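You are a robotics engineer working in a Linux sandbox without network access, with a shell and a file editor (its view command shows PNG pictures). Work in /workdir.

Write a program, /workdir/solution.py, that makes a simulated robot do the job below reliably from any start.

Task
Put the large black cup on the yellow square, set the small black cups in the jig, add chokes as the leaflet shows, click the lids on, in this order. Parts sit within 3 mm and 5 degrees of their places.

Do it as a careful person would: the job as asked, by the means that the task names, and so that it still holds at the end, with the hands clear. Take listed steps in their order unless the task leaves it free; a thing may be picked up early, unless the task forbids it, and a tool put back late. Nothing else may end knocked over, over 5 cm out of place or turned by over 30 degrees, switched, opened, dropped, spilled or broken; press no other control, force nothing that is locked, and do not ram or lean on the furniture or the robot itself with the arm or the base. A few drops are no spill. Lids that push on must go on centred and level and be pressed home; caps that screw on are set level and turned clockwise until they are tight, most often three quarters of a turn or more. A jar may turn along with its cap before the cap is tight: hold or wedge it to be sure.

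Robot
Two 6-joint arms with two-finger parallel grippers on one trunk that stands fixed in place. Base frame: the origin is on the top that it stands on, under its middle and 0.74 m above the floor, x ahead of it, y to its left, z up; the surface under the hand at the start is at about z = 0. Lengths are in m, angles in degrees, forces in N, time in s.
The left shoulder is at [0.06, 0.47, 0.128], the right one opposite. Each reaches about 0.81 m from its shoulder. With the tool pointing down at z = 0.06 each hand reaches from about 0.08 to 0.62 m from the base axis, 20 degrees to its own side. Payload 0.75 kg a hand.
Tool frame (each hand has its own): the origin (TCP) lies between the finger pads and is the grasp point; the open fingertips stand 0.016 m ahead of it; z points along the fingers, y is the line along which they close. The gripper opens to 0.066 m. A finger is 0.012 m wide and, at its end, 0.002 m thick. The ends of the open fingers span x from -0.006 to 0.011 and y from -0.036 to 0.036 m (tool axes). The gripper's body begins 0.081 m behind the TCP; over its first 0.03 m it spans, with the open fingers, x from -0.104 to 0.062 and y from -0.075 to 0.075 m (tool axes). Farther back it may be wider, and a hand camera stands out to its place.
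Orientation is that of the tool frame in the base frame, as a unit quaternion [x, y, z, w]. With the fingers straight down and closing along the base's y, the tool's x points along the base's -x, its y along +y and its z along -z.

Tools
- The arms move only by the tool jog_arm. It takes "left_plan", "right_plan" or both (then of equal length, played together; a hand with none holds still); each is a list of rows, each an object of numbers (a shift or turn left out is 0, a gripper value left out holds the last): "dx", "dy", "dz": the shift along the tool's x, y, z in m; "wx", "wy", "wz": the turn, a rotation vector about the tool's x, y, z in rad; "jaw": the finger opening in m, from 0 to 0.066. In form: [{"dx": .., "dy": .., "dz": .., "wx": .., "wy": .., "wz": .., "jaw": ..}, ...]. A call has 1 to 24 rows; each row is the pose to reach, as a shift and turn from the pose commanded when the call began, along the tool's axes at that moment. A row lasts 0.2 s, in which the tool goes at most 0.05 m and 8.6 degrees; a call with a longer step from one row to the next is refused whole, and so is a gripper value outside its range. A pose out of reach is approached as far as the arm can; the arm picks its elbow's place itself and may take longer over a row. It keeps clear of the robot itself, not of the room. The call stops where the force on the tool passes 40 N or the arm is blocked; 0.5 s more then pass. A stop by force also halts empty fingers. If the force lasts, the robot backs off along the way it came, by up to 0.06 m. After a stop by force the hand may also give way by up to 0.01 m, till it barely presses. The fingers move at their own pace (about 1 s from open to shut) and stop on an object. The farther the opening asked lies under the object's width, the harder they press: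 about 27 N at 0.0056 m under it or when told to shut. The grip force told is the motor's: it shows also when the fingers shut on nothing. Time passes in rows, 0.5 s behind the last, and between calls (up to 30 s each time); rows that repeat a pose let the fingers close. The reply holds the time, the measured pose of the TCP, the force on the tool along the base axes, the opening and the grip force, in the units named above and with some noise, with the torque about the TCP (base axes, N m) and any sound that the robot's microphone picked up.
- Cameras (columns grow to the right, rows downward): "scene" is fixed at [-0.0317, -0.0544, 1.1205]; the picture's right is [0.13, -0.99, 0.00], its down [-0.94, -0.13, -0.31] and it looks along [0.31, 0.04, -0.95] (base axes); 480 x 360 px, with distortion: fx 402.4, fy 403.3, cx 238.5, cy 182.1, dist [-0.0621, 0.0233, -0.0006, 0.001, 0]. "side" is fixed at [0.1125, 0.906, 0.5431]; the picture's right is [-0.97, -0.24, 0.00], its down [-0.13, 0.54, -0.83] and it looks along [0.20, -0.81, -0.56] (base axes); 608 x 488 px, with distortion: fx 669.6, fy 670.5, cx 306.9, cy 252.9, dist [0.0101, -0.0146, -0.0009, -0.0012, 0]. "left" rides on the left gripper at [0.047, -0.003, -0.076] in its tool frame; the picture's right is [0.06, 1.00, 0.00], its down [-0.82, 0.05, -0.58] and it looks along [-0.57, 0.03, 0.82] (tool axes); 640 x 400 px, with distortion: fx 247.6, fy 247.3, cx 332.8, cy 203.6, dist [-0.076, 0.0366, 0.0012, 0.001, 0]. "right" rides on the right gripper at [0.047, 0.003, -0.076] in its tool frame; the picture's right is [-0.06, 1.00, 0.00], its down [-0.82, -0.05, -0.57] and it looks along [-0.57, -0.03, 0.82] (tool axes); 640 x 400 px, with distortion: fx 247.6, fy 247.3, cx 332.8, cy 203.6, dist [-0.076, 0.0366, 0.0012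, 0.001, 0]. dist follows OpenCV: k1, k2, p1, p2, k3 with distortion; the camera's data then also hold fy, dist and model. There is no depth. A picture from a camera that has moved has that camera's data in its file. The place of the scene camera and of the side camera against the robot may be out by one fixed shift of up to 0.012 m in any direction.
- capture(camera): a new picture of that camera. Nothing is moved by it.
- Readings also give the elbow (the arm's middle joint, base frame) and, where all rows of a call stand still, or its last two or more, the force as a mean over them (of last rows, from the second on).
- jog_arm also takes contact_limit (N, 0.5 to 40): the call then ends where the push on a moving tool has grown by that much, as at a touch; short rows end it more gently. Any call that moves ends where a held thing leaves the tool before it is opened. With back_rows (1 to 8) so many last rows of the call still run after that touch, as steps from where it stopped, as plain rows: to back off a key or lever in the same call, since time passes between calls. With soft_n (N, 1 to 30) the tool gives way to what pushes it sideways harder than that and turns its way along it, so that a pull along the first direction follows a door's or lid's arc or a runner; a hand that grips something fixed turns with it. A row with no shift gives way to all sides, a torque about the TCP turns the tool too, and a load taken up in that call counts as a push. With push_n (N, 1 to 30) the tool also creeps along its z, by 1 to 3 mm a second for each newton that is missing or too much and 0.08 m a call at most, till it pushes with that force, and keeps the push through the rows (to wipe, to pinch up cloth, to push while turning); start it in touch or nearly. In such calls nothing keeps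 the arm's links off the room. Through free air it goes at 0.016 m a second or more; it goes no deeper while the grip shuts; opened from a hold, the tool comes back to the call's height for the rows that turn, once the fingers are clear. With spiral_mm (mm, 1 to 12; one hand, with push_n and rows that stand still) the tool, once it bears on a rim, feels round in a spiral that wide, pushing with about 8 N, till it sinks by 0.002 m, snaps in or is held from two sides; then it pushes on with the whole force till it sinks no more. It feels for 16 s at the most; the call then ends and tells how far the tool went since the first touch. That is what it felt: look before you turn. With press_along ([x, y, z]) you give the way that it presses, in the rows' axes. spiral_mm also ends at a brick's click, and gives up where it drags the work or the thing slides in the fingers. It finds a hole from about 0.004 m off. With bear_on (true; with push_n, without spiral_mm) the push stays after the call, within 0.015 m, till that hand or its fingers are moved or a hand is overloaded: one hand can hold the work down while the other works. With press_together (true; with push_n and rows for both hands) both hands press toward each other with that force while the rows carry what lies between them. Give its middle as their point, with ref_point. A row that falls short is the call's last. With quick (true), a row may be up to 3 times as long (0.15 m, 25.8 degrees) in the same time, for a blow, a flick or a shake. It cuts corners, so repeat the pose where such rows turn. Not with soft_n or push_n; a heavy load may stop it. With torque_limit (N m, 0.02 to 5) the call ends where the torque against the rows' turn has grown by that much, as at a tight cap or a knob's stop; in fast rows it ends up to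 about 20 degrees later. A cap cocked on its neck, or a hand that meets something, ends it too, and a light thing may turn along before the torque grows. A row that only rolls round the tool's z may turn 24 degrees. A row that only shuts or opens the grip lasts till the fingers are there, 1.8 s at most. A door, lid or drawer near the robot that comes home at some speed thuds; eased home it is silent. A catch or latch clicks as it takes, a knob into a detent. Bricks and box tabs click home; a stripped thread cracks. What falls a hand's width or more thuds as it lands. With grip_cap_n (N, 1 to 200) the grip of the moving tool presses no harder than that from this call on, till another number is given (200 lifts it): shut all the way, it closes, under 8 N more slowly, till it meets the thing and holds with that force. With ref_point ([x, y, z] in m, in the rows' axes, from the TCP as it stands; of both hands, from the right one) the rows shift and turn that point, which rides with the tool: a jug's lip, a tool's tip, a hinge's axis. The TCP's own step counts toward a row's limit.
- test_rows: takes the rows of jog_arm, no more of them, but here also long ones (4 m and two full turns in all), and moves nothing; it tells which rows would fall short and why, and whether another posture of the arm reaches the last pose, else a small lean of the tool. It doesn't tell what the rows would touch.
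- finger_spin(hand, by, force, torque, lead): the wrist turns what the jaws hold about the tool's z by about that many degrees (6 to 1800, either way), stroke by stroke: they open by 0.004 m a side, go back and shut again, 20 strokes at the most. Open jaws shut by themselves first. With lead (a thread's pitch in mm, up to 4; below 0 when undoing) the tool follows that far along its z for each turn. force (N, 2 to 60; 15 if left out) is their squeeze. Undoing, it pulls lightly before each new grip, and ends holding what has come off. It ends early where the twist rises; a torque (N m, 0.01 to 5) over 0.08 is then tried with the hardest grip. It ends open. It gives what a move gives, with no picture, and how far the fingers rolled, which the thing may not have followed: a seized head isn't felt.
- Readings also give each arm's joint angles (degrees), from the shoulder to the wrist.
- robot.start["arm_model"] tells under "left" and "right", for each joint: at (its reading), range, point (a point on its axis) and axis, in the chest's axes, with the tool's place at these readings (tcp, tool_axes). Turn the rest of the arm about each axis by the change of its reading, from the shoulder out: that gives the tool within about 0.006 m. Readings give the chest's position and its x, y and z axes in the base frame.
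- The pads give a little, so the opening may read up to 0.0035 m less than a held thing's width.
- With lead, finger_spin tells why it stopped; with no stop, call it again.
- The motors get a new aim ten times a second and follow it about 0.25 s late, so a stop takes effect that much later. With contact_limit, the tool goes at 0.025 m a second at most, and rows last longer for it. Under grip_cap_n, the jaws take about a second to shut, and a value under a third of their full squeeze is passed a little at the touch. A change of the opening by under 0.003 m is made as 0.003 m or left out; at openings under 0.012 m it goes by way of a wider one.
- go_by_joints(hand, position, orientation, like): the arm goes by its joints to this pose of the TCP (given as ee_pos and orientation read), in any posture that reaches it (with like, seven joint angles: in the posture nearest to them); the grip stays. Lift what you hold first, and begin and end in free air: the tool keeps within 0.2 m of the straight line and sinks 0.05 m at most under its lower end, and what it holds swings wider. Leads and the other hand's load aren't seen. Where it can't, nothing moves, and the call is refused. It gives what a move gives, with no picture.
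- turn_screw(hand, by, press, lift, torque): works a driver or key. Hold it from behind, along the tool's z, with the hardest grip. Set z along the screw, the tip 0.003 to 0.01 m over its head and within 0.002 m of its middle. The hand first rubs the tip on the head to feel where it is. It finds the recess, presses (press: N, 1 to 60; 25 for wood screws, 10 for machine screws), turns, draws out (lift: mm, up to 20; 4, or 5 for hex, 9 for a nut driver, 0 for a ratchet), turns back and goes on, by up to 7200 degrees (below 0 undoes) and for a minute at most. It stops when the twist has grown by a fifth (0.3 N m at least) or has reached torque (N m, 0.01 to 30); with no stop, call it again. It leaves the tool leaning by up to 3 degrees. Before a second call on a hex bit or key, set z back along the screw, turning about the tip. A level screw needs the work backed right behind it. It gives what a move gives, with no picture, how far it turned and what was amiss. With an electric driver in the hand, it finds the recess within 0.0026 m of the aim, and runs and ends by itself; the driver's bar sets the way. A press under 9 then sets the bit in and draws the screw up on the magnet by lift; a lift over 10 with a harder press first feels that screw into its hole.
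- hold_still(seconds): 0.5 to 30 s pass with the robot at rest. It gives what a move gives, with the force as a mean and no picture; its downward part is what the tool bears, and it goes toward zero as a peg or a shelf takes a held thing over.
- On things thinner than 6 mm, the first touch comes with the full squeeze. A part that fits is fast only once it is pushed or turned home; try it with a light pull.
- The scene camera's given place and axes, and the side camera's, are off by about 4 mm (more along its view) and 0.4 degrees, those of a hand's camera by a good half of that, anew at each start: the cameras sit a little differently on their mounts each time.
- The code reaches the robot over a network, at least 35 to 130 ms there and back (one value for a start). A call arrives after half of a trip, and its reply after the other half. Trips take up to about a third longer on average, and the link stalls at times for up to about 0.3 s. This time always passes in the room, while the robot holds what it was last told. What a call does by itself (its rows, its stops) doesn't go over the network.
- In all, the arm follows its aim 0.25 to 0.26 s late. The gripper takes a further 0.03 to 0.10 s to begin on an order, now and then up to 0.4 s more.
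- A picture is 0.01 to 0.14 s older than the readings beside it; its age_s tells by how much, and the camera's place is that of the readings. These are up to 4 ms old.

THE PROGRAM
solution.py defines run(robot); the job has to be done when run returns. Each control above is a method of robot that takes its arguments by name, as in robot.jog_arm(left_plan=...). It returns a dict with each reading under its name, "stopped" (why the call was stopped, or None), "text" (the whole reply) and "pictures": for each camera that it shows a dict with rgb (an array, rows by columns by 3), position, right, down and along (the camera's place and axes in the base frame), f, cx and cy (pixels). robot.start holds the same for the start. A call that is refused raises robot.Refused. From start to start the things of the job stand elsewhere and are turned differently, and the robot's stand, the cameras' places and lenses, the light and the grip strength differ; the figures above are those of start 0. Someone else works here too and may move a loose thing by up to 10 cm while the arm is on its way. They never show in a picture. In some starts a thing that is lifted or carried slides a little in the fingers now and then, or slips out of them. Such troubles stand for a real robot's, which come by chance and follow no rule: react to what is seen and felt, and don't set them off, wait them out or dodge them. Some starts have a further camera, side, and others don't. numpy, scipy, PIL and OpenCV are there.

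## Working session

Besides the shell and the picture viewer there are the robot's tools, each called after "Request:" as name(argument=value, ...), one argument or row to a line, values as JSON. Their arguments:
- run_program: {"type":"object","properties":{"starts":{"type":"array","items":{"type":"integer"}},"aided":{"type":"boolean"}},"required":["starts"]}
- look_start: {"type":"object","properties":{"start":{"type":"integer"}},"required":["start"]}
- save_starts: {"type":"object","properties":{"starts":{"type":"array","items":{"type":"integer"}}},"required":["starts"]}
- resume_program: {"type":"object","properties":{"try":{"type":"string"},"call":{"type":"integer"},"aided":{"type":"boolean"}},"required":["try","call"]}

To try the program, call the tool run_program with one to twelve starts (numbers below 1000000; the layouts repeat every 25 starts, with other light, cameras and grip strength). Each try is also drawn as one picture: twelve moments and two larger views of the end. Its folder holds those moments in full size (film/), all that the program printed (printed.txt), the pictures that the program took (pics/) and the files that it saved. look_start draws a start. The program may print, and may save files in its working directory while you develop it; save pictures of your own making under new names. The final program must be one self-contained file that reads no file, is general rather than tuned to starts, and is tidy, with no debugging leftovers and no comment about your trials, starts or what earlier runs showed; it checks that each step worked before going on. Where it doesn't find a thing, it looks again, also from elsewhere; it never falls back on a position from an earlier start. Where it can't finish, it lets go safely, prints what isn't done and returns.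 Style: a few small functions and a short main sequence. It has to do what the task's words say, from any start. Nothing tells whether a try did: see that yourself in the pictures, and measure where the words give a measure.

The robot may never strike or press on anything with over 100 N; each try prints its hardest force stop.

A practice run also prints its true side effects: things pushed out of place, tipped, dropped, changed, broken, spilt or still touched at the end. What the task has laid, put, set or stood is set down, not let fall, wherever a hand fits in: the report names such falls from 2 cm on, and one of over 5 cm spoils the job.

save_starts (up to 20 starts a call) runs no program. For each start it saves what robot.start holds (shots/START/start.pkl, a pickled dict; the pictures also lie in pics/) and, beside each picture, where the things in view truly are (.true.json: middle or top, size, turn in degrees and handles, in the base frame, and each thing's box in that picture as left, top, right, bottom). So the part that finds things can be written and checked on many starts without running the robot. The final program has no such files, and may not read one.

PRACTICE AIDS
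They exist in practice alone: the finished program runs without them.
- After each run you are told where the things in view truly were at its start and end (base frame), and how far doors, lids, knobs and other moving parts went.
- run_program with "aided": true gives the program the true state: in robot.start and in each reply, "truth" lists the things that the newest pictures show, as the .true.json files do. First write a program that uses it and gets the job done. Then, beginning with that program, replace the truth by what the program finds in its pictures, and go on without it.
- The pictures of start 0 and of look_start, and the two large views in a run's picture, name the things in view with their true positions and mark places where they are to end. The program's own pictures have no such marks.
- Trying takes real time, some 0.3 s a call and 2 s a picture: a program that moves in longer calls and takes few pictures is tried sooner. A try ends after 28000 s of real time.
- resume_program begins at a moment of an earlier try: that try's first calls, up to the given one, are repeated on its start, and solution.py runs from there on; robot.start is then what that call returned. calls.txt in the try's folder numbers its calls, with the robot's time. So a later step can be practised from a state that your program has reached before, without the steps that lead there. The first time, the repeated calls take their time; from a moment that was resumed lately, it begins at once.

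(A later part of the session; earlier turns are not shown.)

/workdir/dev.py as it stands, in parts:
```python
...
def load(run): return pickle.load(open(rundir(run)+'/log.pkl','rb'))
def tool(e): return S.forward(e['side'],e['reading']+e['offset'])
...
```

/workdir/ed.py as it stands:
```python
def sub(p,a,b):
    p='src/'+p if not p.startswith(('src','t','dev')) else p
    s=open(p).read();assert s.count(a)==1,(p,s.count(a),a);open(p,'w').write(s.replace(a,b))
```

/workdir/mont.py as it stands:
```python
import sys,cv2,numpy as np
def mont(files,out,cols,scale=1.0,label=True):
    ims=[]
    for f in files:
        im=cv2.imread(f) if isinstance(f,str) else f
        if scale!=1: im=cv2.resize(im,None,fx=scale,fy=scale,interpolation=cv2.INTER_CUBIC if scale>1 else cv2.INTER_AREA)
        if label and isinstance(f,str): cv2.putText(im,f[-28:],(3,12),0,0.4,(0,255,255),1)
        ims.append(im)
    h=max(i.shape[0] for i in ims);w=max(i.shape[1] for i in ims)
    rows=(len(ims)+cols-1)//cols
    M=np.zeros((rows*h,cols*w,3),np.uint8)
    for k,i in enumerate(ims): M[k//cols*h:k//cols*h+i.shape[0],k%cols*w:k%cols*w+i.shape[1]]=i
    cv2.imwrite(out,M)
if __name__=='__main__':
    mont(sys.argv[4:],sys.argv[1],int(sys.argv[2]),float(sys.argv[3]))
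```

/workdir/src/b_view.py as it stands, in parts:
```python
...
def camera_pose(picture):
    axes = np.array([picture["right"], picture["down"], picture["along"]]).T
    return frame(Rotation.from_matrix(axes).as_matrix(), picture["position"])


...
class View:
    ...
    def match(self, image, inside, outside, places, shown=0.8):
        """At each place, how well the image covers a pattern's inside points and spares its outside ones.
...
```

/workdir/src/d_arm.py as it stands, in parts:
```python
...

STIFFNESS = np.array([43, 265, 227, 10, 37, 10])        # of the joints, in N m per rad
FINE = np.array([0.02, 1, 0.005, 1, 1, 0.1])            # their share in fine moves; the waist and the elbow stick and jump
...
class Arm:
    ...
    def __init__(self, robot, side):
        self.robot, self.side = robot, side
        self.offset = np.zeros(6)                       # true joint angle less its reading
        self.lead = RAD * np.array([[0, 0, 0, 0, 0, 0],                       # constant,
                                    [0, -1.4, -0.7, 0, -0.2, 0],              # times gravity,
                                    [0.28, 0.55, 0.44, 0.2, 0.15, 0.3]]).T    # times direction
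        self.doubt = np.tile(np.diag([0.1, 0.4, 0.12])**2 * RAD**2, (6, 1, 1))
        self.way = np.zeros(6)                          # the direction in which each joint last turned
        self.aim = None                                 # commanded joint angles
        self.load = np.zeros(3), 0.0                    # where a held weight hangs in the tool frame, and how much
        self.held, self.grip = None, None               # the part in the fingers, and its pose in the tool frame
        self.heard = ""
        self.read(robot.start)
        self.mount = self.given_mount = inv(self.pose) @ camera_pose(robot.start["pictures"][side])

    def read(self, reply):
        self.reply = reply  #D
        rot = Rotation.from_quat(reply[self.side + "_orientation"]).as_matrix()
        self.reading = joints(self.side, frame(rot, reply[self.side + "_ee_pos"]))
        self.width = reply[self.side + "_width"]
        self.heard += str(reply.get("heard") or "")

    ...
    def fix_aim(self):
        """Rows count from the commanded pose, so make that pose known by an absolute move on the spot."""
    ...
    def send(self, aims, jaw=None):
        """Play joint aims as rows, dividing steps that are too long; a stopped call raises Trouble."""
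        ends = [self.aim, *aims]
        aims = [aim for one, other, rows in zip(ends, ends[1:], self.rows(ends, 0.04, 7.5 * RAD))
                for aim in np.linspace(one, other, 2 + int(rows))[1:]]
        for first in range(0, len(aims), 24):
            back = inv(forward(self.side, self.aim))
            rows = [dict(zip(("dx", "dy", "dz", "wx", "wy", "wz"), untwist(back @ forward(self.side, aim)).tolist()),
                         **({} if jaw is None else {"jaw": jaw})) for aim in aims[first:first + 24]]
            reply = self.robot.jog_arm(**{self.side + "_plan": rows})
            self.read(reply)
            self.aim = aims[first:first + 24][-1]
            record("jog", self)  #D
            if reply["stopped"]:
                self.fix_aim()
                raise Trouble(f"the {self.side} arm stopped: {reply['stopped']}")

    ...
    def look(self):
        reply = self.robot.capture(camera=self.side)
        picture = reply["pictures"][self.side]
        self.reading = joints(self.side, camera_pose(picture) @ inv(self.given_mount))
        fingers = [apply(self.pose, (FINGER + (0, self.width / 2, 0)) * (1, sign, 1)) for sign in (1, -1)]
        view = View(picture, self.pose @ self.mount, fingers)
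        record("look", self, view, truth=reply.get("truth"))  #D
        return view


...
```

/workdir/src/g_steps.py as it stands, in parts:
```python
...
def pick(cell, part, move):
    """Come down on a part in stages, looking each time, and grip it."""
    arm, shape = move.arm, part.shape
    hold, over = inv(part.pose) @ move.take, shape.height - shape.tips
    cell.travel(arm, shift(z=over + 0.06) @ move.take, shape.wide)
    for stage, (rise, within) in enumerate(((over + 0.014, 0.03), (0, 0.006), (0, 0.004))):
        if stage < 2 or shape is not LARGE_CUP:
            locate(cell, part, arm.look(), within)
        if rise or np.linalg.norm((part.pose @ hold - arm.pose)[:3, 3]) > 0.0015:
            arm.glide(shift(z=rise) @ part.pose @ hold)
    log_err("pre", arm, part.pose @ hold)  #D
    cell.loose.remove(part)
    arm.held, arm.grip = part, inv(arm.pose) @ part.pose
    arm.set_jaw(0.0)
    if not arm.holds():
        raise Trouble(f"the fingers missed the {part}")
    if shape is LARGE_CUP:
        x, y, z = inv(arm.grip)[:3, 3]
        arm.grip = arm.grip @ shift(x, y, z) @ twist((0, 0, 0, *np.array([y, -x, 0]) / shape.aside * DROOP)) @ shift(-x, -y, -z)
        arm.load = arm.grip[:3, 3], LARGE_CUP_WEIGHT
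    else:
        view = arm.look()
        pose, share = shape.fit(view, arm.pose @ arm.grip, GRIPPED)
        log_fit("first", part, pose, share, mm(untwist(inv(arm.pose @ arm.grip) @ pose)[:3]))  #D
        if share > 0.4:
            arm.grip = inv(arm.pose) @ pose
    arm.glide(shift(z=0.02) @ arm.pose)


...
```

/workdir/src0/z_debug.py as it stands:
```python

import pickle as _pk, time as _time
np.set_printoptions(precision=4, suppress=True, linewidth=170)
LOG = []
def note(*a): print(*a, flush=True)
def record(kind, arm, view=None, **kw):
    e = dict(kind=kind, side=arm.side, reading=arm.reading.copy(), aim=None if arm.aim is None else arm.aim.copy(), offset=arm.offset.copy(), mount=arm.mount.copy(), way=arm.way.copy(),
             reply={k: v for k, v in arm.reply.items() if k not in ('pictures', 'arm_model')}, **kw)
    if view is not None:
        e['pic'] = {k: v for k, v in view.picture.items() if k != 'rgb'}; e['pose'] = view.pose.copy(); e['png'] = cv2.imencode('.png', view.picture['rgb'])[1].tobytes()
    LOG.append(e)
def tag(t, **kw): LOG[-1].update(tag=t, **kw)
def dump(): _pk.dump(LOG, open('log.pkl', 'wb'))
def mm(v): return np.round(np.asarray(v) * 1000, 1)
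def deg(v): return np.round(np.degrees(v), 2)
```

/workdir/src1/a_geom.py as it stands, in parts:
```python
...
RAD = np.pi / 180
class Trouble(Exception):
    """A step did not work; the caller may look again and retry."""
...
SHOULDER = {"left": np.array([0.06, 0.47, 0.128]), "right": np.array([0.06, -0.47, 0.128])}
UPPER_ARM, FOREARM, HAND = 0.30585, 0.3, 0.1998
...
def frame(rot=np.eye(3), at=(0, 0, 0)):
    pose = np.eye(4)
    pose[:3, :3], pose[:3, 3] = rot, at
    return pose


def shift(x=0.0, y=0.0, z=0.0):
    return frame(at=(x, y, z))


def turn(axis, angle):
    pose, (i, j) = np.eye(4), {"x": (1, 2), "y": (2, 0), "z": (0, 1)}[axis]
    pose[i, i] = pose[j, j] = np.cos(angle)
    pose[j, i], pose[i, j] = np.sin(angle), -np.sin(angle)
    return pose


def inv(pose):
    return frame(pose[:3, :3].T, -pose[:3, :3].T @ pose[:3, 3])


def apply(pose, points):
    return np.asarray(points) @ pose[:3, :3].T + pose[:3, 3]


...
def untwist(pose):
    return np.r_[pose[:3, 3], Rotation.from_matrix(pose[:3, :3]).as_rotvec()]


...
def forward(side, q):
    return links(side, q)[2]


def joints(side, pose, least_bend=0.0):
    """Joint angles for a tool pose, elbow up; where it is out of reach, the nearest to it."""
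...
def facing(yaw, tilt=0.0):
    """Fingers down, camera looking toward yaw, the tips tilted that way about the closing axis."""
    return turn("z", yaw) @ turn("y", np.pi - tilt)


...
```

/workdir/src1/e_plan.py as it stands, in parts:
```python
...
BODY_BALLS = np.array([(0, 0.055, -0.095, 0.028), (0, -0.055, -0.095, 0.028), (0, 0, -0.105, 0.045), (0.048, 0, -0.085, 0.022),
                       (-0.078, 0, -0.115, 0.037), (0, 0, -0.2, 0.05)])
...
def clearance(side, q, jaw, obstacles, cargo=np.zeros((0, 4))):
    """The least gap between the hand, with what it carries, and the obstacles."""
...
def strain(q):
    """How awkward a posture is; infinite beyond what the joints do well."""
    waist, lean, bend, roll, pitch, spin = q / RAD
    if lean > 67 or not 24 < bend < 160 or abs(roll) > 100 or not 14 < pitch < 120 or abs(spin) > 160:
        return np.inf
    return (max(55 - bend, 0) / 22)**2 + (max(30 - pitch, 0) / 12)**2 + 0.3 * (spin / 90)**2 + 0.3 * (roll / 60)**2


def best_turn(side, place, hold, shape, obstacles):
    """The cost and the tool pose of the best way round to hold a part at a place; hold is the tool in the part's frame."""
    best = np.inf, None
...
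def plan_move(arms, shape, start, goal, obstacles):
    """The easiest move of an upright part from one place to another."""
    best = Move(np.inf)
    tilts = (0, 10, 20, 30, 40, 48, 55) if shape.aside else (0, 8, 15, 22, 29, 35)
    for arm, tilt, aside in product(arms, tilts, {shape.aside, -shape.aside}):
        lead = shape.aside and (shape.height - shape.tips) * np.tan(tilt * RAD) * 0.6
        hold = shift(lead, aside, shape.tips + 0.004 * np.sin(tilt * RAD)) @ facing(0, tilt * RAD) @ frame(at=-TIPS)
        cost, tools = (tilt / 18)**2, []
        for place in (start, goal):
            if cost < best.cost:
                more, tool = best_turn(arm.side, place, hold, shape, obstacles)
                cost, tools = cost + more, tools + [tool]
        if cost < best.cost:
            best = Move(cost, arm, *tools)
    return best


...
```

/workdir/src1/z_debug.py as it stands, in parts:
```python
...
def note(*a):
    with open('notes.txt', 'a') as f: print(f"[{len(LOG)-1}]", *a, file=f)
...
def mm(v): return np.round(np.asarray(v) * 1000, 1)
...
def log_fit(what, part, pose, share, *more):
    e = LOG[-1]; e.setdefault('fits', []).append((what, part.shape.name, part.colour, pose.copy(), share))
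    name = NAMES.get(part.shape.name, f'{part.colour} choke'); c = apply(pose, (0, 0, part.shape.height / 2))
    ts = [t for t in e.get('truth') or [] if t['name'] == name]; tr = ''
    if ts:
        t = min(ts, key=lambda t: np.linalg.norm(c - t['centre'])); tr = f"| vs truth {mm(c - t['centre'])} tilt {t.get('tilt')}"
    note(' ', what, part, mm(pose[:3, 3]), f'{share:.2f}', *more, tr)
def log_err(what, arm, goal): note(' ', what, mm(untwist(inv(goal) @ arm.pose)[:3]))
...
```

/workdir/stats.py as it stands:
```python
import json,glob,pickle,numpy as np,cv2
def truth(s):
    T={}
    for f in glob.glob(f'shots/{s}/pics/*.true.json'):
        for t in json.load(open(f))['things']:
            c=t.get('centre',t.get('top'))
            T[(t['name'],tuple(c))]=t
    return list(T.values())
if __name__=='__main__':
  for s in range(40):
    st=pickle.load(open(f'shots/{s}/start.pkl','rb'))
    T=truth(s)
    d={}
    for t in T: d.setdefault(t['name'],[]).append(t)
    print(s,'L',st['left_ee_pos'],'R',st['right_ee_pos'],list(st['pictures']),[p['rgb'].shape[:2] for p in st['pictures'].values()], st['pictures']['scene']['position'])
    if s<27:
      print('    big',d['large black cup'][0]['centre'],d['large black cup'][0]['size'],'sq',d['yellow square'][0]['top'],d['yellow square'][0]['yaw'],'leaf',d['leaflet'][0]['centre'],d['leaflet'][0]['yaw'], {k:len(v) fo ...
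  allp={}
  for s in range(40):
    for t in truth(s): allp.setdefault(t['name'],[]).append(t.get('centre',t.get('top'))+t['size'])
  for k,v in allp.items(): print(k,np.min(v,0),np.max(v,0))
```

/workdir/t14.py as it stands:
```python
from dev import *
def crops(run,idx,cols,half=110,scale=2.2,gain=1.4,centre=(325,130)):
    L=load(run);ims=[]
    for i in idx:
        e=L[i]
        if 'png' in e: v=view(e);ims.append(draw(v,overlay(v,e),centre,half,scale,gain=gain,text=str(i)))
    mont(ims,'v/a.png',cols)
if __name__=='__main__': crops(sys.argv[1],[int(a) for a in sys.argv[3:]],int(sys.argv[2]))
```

```bash
cd /workdir && python - <<'EOF'
from dev import *
from stats import truth
import re,itertools
for s in (3,4,6):
    st=pickle.load(open(f'shots/{s}/start.pkl','rb'))
    for side in('left','right'):
        m=st['arm_model'][side];A=S.frame(np.array(m['tool_axes']).T,np.array(m['tcp'])+(0,0,.128))
        B=S.frame(S.Rotation.from_quat(st[side+'_orientation']).as_matrix(),st[side+'_ee_pos']);C=S.camera_pose(st['pictures'][side])
        print(s,side,'model vs reading',S.mm(S.untwist(S.inv(B)@A)[:3]),'mount by model',S.mm((S.inv(A)@C)[:3,3]),'by reading',S.mm((S.inv(B)@C)[:3,3]))
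near=sorted((round(min(np.linalg.norm(np.array(t['centre'][:2])-h[:2]) for h in S.SHOULDER.values()),3),s,t['name']) for s in range(25) for t in truth(s) if 'centre' in t)
print(near[:10])
P=[]
for l in open('runs/015_start4/printed.txt').read().split('\n')[1:25]:
    w=l.split();ang,tilt,spin=map(float,w[:3])
    for x in w[4:]:
        r,k=re.match(r'([\d.]+):(\w+)',x).groups()
        if k!='X': P.append((k=='body',S.joints('right',S.shift(.06,-.47)@S.turn('z',ang*S.RAD)@S.shift(float(r),0,.028)@S.facing(spin*S.RAD,tilt*S.RAD)),(ang,tilt,spin,float(r))))
P+= [(True,np.radians([36,-14,144,1,51,-29]),'seen')]
obs=np.array(S.ROBOT_FEET);B0=S.BODY_BALLS.copy();out=[]
for x,y,z,r in itertools.product((0,.01,.02,.03,.04),(.06,.07,.08,.09),(-.09,-.11,-.13),(.02,.03,.04)):
    S.BODY_BALLS=np.vstack([B0,[(x,y,z,r),(x,-y,z,r)]])
    g=np.array([S.clearance('right',q,.045,obs) for _,q,_ in P]);b=np.array([p[0] for p in P])
    out.append((int((g[b]>0.002).sum()),int((g[~b]<0.004).sum()),x,y,z,r))
print(sorted(out,key=lambda o:3*o[0]+o[1])[:6])
o=sorted(out,key=lambda o:3*o[0]+o[1])[0];x,y,z,r=o[2:];S.BODY_BALLS=np.vstack([B0,[(x,y,z,r),(x,-y,z,r)]])
print([(p[0],p[2],round(S.clearance('right',p[1],.045,obs),3)) for p in P if p[0]!=(S.clearance('right',p[1],.045,obs)<.004)])
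EOF
```

```text
3 left model vs reading [-0.1  0.1 -0.1] mount by model [ 47.4  -1.8 -73.8] by reading [ 47.4  -1.7 -73.9]
3 right model vs reading [-0.2 -0.  -0. ] mount by model [ 47.6   3.5 -75.2] by reading [ 47.4   3.4 -75.2]
4 left model vs reading [ 0.  -0.3 -0.1] mount by model [ 47.6  -4.  -73.3] by reading [ 47.7  -4.3 -73.4]
4 right model vs reading [0.2 0.  0. ] mount by model [ 47.1   1.7 -75. ] by reading [ 47.2   1.6 -75. ]
6 left model vs reading [-0.1 -0.  -0. ] mount by model [ 46.7  -4.2 -72.9] by reading [ 46.6  -4.2 -72.9]
6 right model vs reading [0. 0. 0.] mount by model [ 46.4   1.8 -74.9] by reading [ 46.5   1.9 -74.9]
[(np.float64(0.142), 23, 'cream lid'), (np.float64(0.143), 9, 'small black cup'), (np.float64(0.143), 18, 'small black cup'), (np.float64(0.145), 10, 'small black cup'), (np.float64(0.148), 4, 'cream lid'), (np.float64(0.149), 19, 'small black cup'), (np.float64(0.153), 12, 'blue choke'), (np.float64(0.154), 0, 'red choke'), (np.float64(0.16), 20, 'cream lid'), (np.float64(0.166), 6, 'cream lid')]
[(6, 2, 0.02, 0.07, -0.09, 0.04), (6, 2, 0.02, 0.07, -0.11, 0.04), (6, 4, 0.02, 0.08, -0.09, 0.04), (6, 4, 0.02, 0.09, -0.09, 0.03), (6, 4, 0.02, 0.09, -0.11, 0.03), (7, 2, 0.03, 0.06, -0.09, 0.04)]
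[(True, (0.0, 0.0, 135.0, 0.16), np.float64(0.016)), (True, (0.0, 20.0, 0.0, 0.18), np.float64(0.019)), (True, (0.0, 20.0, 135.0, 0.14), np.float64(0.017)), (False, (60.0, 0.0, 45.0, 0.16), np.float64(-0.002)), (True, (60.0, 20.0, 0.0, 0.18), np.float64(0.019)), (False, (60.0, 20.0, 45.0, 0.18), np.float64(-0.008)), (True, (100.0, 20.0, 0.0, 0.18), np.float64(0.019)), (True, 'seen', np.float64(0.011))]
```

```bash
cd /workdir && python - <<'EOF'
from dev import *
for r in ('runs/014_start3','runs/014_start4','runs/014_start6'):
    L=load(r)
    for side in('left','right'):
        P=[(S.frame(S.Rotation.from_quat(a['reply'][side+'_orientation']).as_matrix(),a['reply'][side+'_ee_pos']),S.camera_pose(b['pic'])) for a,b in zip(L,L[1:]) if a['kind']=='jog' and b['kind']=='look' and a['side']==b['side']==side]
        A=np.vstack([np.c_[T[:3,:3],np.eye(3)] for T,C in P]);y=np.concatenate([C[:3,3]-T[:3,3] for T,C in P])
        x=np.linalg.lstsq(A,y,rcond=None)[0];res=(y-A@x).reshape(-1,3)
        M=S.inv(P[0][0])@P[0][1];w=np.concatenate([S.untwist(C@S.inv(T@M))[3:] for T,C in P]);xw=np.linalg.lstsq(A,w,rcond=None)[0]
        print(r,side,'m',S.mm(x[:3]),'b',S.mm(x[3:]),'res',np.round(res.std(0)*1000,2),np.round(abs(res).max()*1000,2),'rot b',np.degrees(xw[3:]).round(2),'res',np.degrees((w-A@xw).std()).round(3))
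EOF
```

```text
runs/014_start3 left m [ 47.   -2.8 -75.6] b [-0.3  0.9 -1.7] res [0.19 0.16 0.15] 0.59 rot b [ 0.01 -0.09  0.09] res 0.046
runs/014_start3 right m [ 47.    2.9 -75.7] b [-0.4  0.6 -0.5] res [0.16 0.16 0.17] 0.44 rot b [ 0.   -0.07  0.06] res 0.045
runs/014_start4 left m [ 47.   -2.9 -75.8] b [-0.5 -1.1 -2.7] res [0.17 0.17 0.15] 0.48 rot b [-0.06  0.1   0.08] res 0.047
runs/014_start4 right m [ 47.    2.8 -75.7] b [-0.1 -1.  -0.7] res [0.17 0.14 0.19] 0.52 rot b [-0.07  0.08  0.1 ] res 0.047
runs/014_start6 left m [ 47.   -2.8 -75.7] b [ 0.4 -1.4 -2.7] res [0.17 0.18 0.18] 0.44 rot b [ 0.04 -0.01  0.12] res 0.046
runs/014_start6 right m [ 47.1   2.8 -75.6] b [ 0.6 -1.  -0.7] res [0.19 0.17 0.18] 0.52 rot b [ 0.03 -0.04  0.04] res 0.045
```

```bash
cd /workdir && python - <<'EOF'
from ed import sub
sub('d_arm.py','''        self.read(robot.start)
        self.mount = self.given_mount = inv(self.pose) @ camera_pose(robot.start["pictures"][side])
''','''        self.read(robot.start)
        turned = inv(self.pose) @ camera_pose(robot.start["pictures"][side])
        self.mount = self.given_mount = frame(turned[:3, :3], CAMERA_PLACE[side])
''')
sub('d_arm.py','''        self.reply = reply  #D
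        rot = Rotation.from_quat(reply[self.side + "_orientation"]).as_matrix()
        self.reading = joints(self.side, frame(rot, reply[self.side + "_ee_pos"]))
''','''        """Take the joint angles from a reply, sharpened by the finer reading of the tool's place."""
        self.reply = reply  #D
        q = RAD * (np.delete(reply[self.side + "_joint angles"], 2) * JOINT_SIGNS[self.side] + JOINT_ZEROS)
        slope = self.slope(q, np.zeros(3))
        miss = reply[self.side + "_ee_pos"] - forward(self.side, q)[:3, 3]
        self.reading = q + slope.T @ np.linalg.solve(slope @ slope.T + 0.02 * np.eye(3), miss)
''')
sub('d_arm.py','''        self.reading = joints(self.side, camera_pose(picture) @ inv(self.given_mount))
''','')
sub('d_arm.py','''STIFFNESS = np.array''','''CAMERA_PLACE = {"left": (0.047, -0.0028, -0.0757), "right": (0.047, 0.0028, -0.0757)}
JOINT_SIGNS = {"left": (-1, 1, 1, -1, 1, -1), "right": (1, 1, 1, 1, 1, 1)}
JOINT_ZEROS = (0, 11.21, -11.21, 0, -0.04, 0)           # the upper arm is cranked
STIFFNESS = np.array''')
sub('d_arm.py','''            if reply["stopped"]:
                self.fix_aim()
                raise''','''            if reply["stopped"] or "out of reach" in reply["text"]:
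                note("SHORT", reply["text"][-300:])  #D
                self.fix_aim()
            if reply["stopped"]:
                raise''')
sub('e_plan.py','''    waist, lean, bend, roll, pitch, spin = q / RAD
    if lean > 67 or not 24 < bend < 160 or abs(roll) > 100 or not 14 < pitch < 120 or abs(spin) > 160:
        return np.inf
    return (max(55 - bend, 0) / 22)**2 + (max(30 - pitch, 0) / 12)**2 + 0.3 * (spin / 90)**2 + 0.3 * (roll / 60)**2
''','''    waist, lean, bend, roll, pitch, spin = q / RAD
    out = np.sin([q[1], q[1] + q[2], q[1] + q[2] + q[4] * np.cos(q[3])]) @ (UPPER_ARM, FOREARM, 0.07)
    room = out - 0.138 - 0.045 * min(abs(spin) / 70, 1)         # between the hand and the arm's own foot
    if lean > 68 or not 22 < bend < 160 or abs(roll) > 100 or not 14 < pitch < 120 or abs(spin) > 160 or room < 0:
        return np.inf
    return ((max(55 - bend, 0) / 22)**2 + (max(30 - pitch, 0) / 12)**2 + (max(0.02 - room, 0) / 0.008)**2
            + 0.3 * (spin / 90)**2 + 0.3 * (roll / 60)**2)
''')
sub('e_plan.py','tilts = (0, 10, 20, 30, 40, 48, 55) if shape.aside else (0, 8, 15, 22, 29, 35)','tilts = (0, 10, 20, 30, 40, 48, 55, 60) if shape.aside else (0, 8, -8, 15, 22, 29, 35)')
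sub('e_plan.py','shape.tips + 0.004 * np.sin(tilt * RAD))','shape.tips + 0.005 * abs(np.sin(tilt * RAD)))')
sub('g_steps.py','''    log_err("pre", arm, part.pose @ hold)  #D
''','''    log_err("pre", arm, part.pose @ hold)  #D
    if np.linalg.norm((part.pose @ hold - arm.pose)[:3, 3]) > 0.005:
        raise Trouble(f"the fingers do not get to the {part}")
''')
sub('g_steps.py','''        log_fit("first", part, pose, share, mm(untwist(inv(arm.pose @ arm.grip) @ pose)[:3]))  #D''','''        log_fit("first", part, pose, share, mm(untwist(inv(arm.pose @ arm.grip) @ pose)[:3]), "in tool", mm((inv(arm.pose) @ pose)[:3, 3]))  #D''')
EOF
./build.sh; python - <<'EOF'
from dev import *
L=load('runs/014_start3')
for i in list(range(420,520)):
    e=L[i]
    for f in e.get('fits',[]):
        if f[0] in('first','grip'):
            t=min([t for t in e['truth'] if t['name']=='cream lid'],key=lambda t:np.linalg.norm(t['centre']-f[3][:3,3]))
            print(i,e['side'],f[0],round(f[4],2),'truth in tool',S.mm(S.apply(S.inv(tool(e)),np.array(t['centre'])+(.0025,.002,0))),t['tilt'],'est',S.mm(S.apply(S.inv(tool(e))@f[3],(0,0,.0115))),e['width'])
EOF
grep -E "press" runs/014_start3/notes.txt | head -9 | cut -c1-60; python t14.py runs/014_start3 4 458 461 463 474 492 494 496 508
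```

```text
420 left first 0.78 truth in tool [ 5.7  0.7 19.2] 0 est [ 4.9  1.  18.1] 0.0175
423 left grip 0.83 truth in tool [ 5.3  0.5 17.9] 0 est [ 4.9  1.  18.1] 0.0175
425 left grip 0.9 truth in tool [ 5.3  0.5 18.3] 0 est [ 4.9  1.  18.1] 0.0175
436 left grip 0.86 truth in tool [ 4.9  0.8 18. ] 0 est [ 4.9  1.  18.1] 0.0175
458 left first 0.85 truth in tool [ 7.6  0.6 19.7] 0 est [ 7.3  1.  19.7] 0.0175
461 left grip 0.81 truth in tool [ 8.9  0.9 22.8] 0 est [ 8.6  1.1 21.4] 0.0175
463 left grip 0.81 truth in tool [ 8.9  0.8 22.1] 1 est [ 8.6  1.1 21.4] 0.0175
473 left grip 0.85 truth in tool [ 8.6  0.2 22.1] 1 est [ 8.6  1.1 21.4] 0.0175
493 right first 0.36 truth in tool [ 4.2  1.4 15.8] 0 est [ 4.1  0.8 18.1] 0.0175
496 right grip 0.87 truth in tool [ 4.9  1.8 17.2] 1 est [ 5.2  1.2 15.9] 0.0175
498 right grip 0.89 truth in tool [ 4.8  1.7 17.1] 1 est [ 5.2  1.2 15.9] 0.0175
508 right grip 0.89 truth in tool [ 4.6  2.  16.4] 2 est [ 5.2  1.2 15.9] 0.0175
[437]   press 6 [ 1.2 -0.2 -0.3] None 
[438]   press 9 [ 1.   0.1 -0.4] None 
[439]   press 12 [ 0.4  0.7 -0.3] None 
[440]   press 15 [ 0.4  0.9 -0.3] None 
[441]   press 18 [ 0.5  1.2 -0.4] None 
[442]   press 21 [ 0.8  1.3 -0.5] None 
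[443]   press 24 [ 0.9  1.6 -0.5] None 
[444]   press 27 [ 0.9  1.6 -0.6] None 
[445]   press 30 [ 0.6  1.8 -1.1] None snap
```

View /workdir/v/a.png

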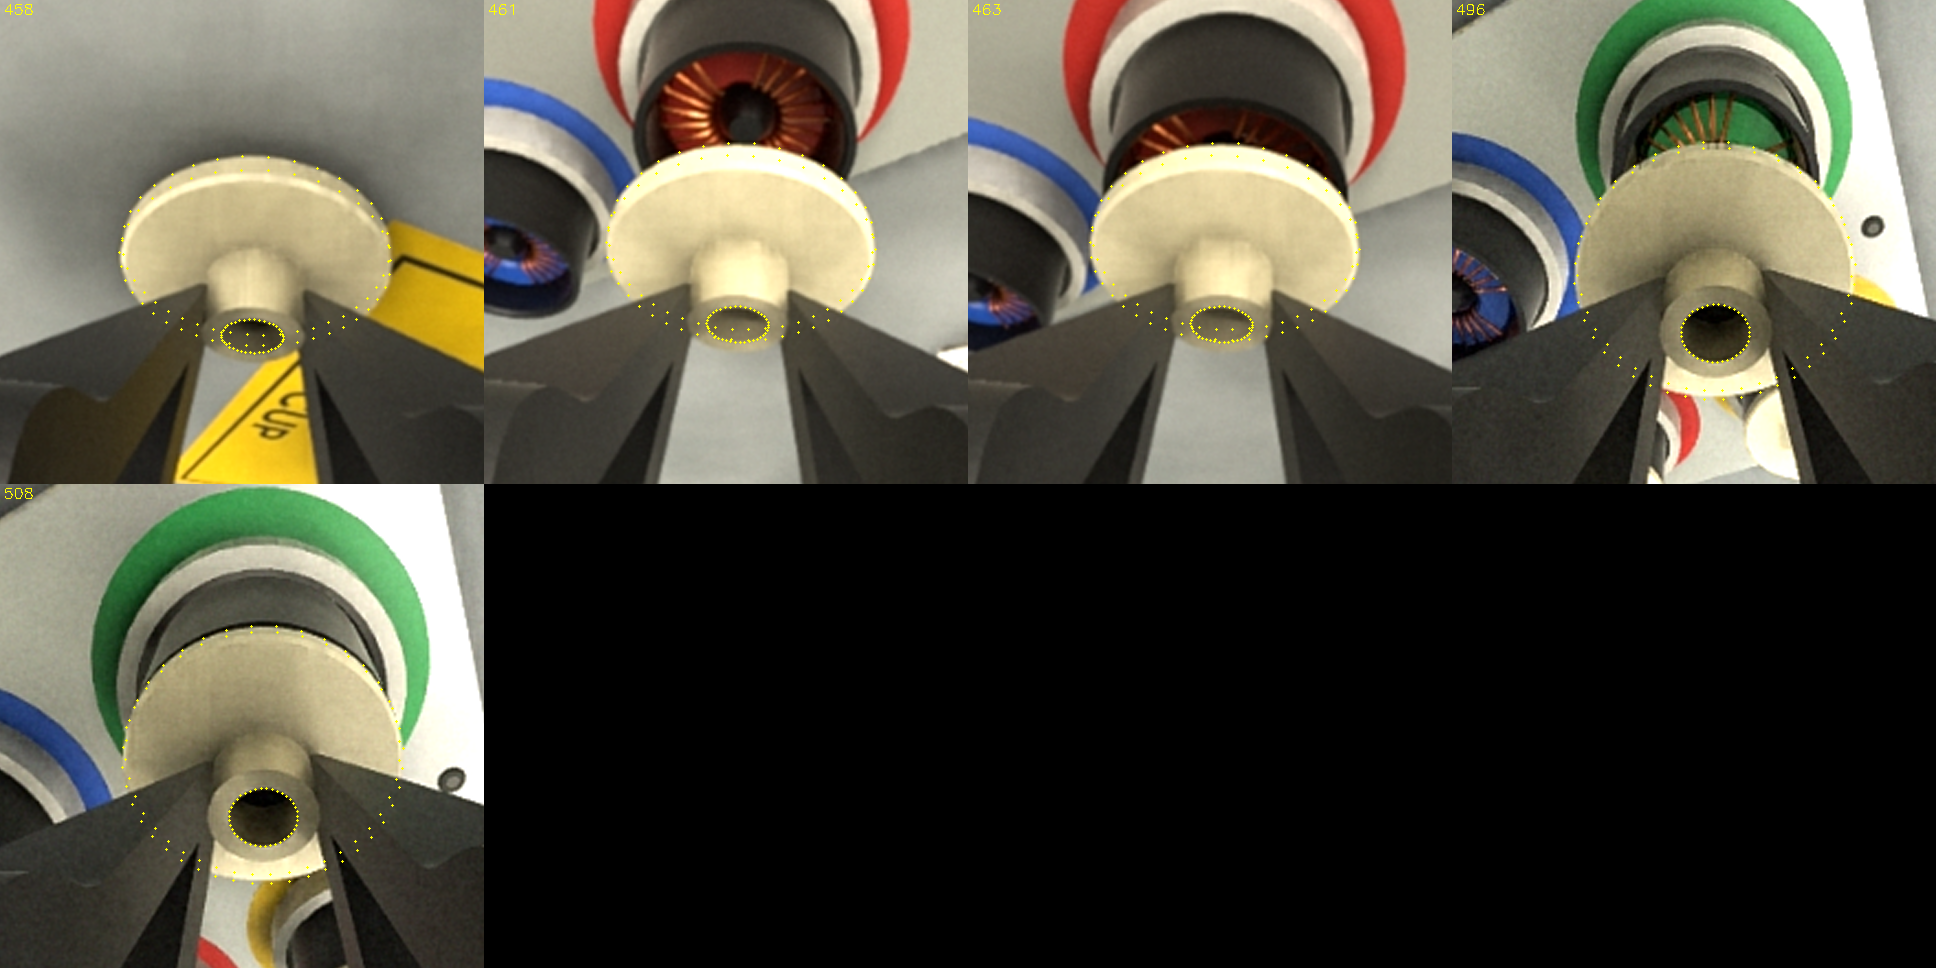

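```bash
cd /workdir; ls; wc -l src/*.py; cat build.sh; ls runs | tail -5
```

```text
build.sh
cal.pkl
camlib.py
dev.py
ds.py
e1.py
e2.py
e3.py
e3run.py
e4run.py
e5run.py
ed.py
lib0.py
mont.py
pics
probe.py
runs
shots
show.py
solution.py
src
src0
src1
start0
stats.py
t1.py
t10.py
t11.py
t12.py
t13.py
t14.py
t15.py
t16.py
t17.py
t18.py
t19.py
t2.py
t20.py
t21.py
t22.py
t3.py
t4.py
t5.py
t6.py
t7.py
t8.py
v
vis0.py
  106 src/a_geom.py
  143 src/b_view.py
  195 src/c_things.py
  217 src/d_arm.py
   98 src/e_plan.py
  174 src/f_cell.py
  285 src/g_steps.py
   30 src/z_debug.py
 1248 total
#!/bin/sh
cat src/[a-y]_*.py src/z_debug.py > solution.py
013_start6
014_start3
014_start4
014_start6
015_start4
```

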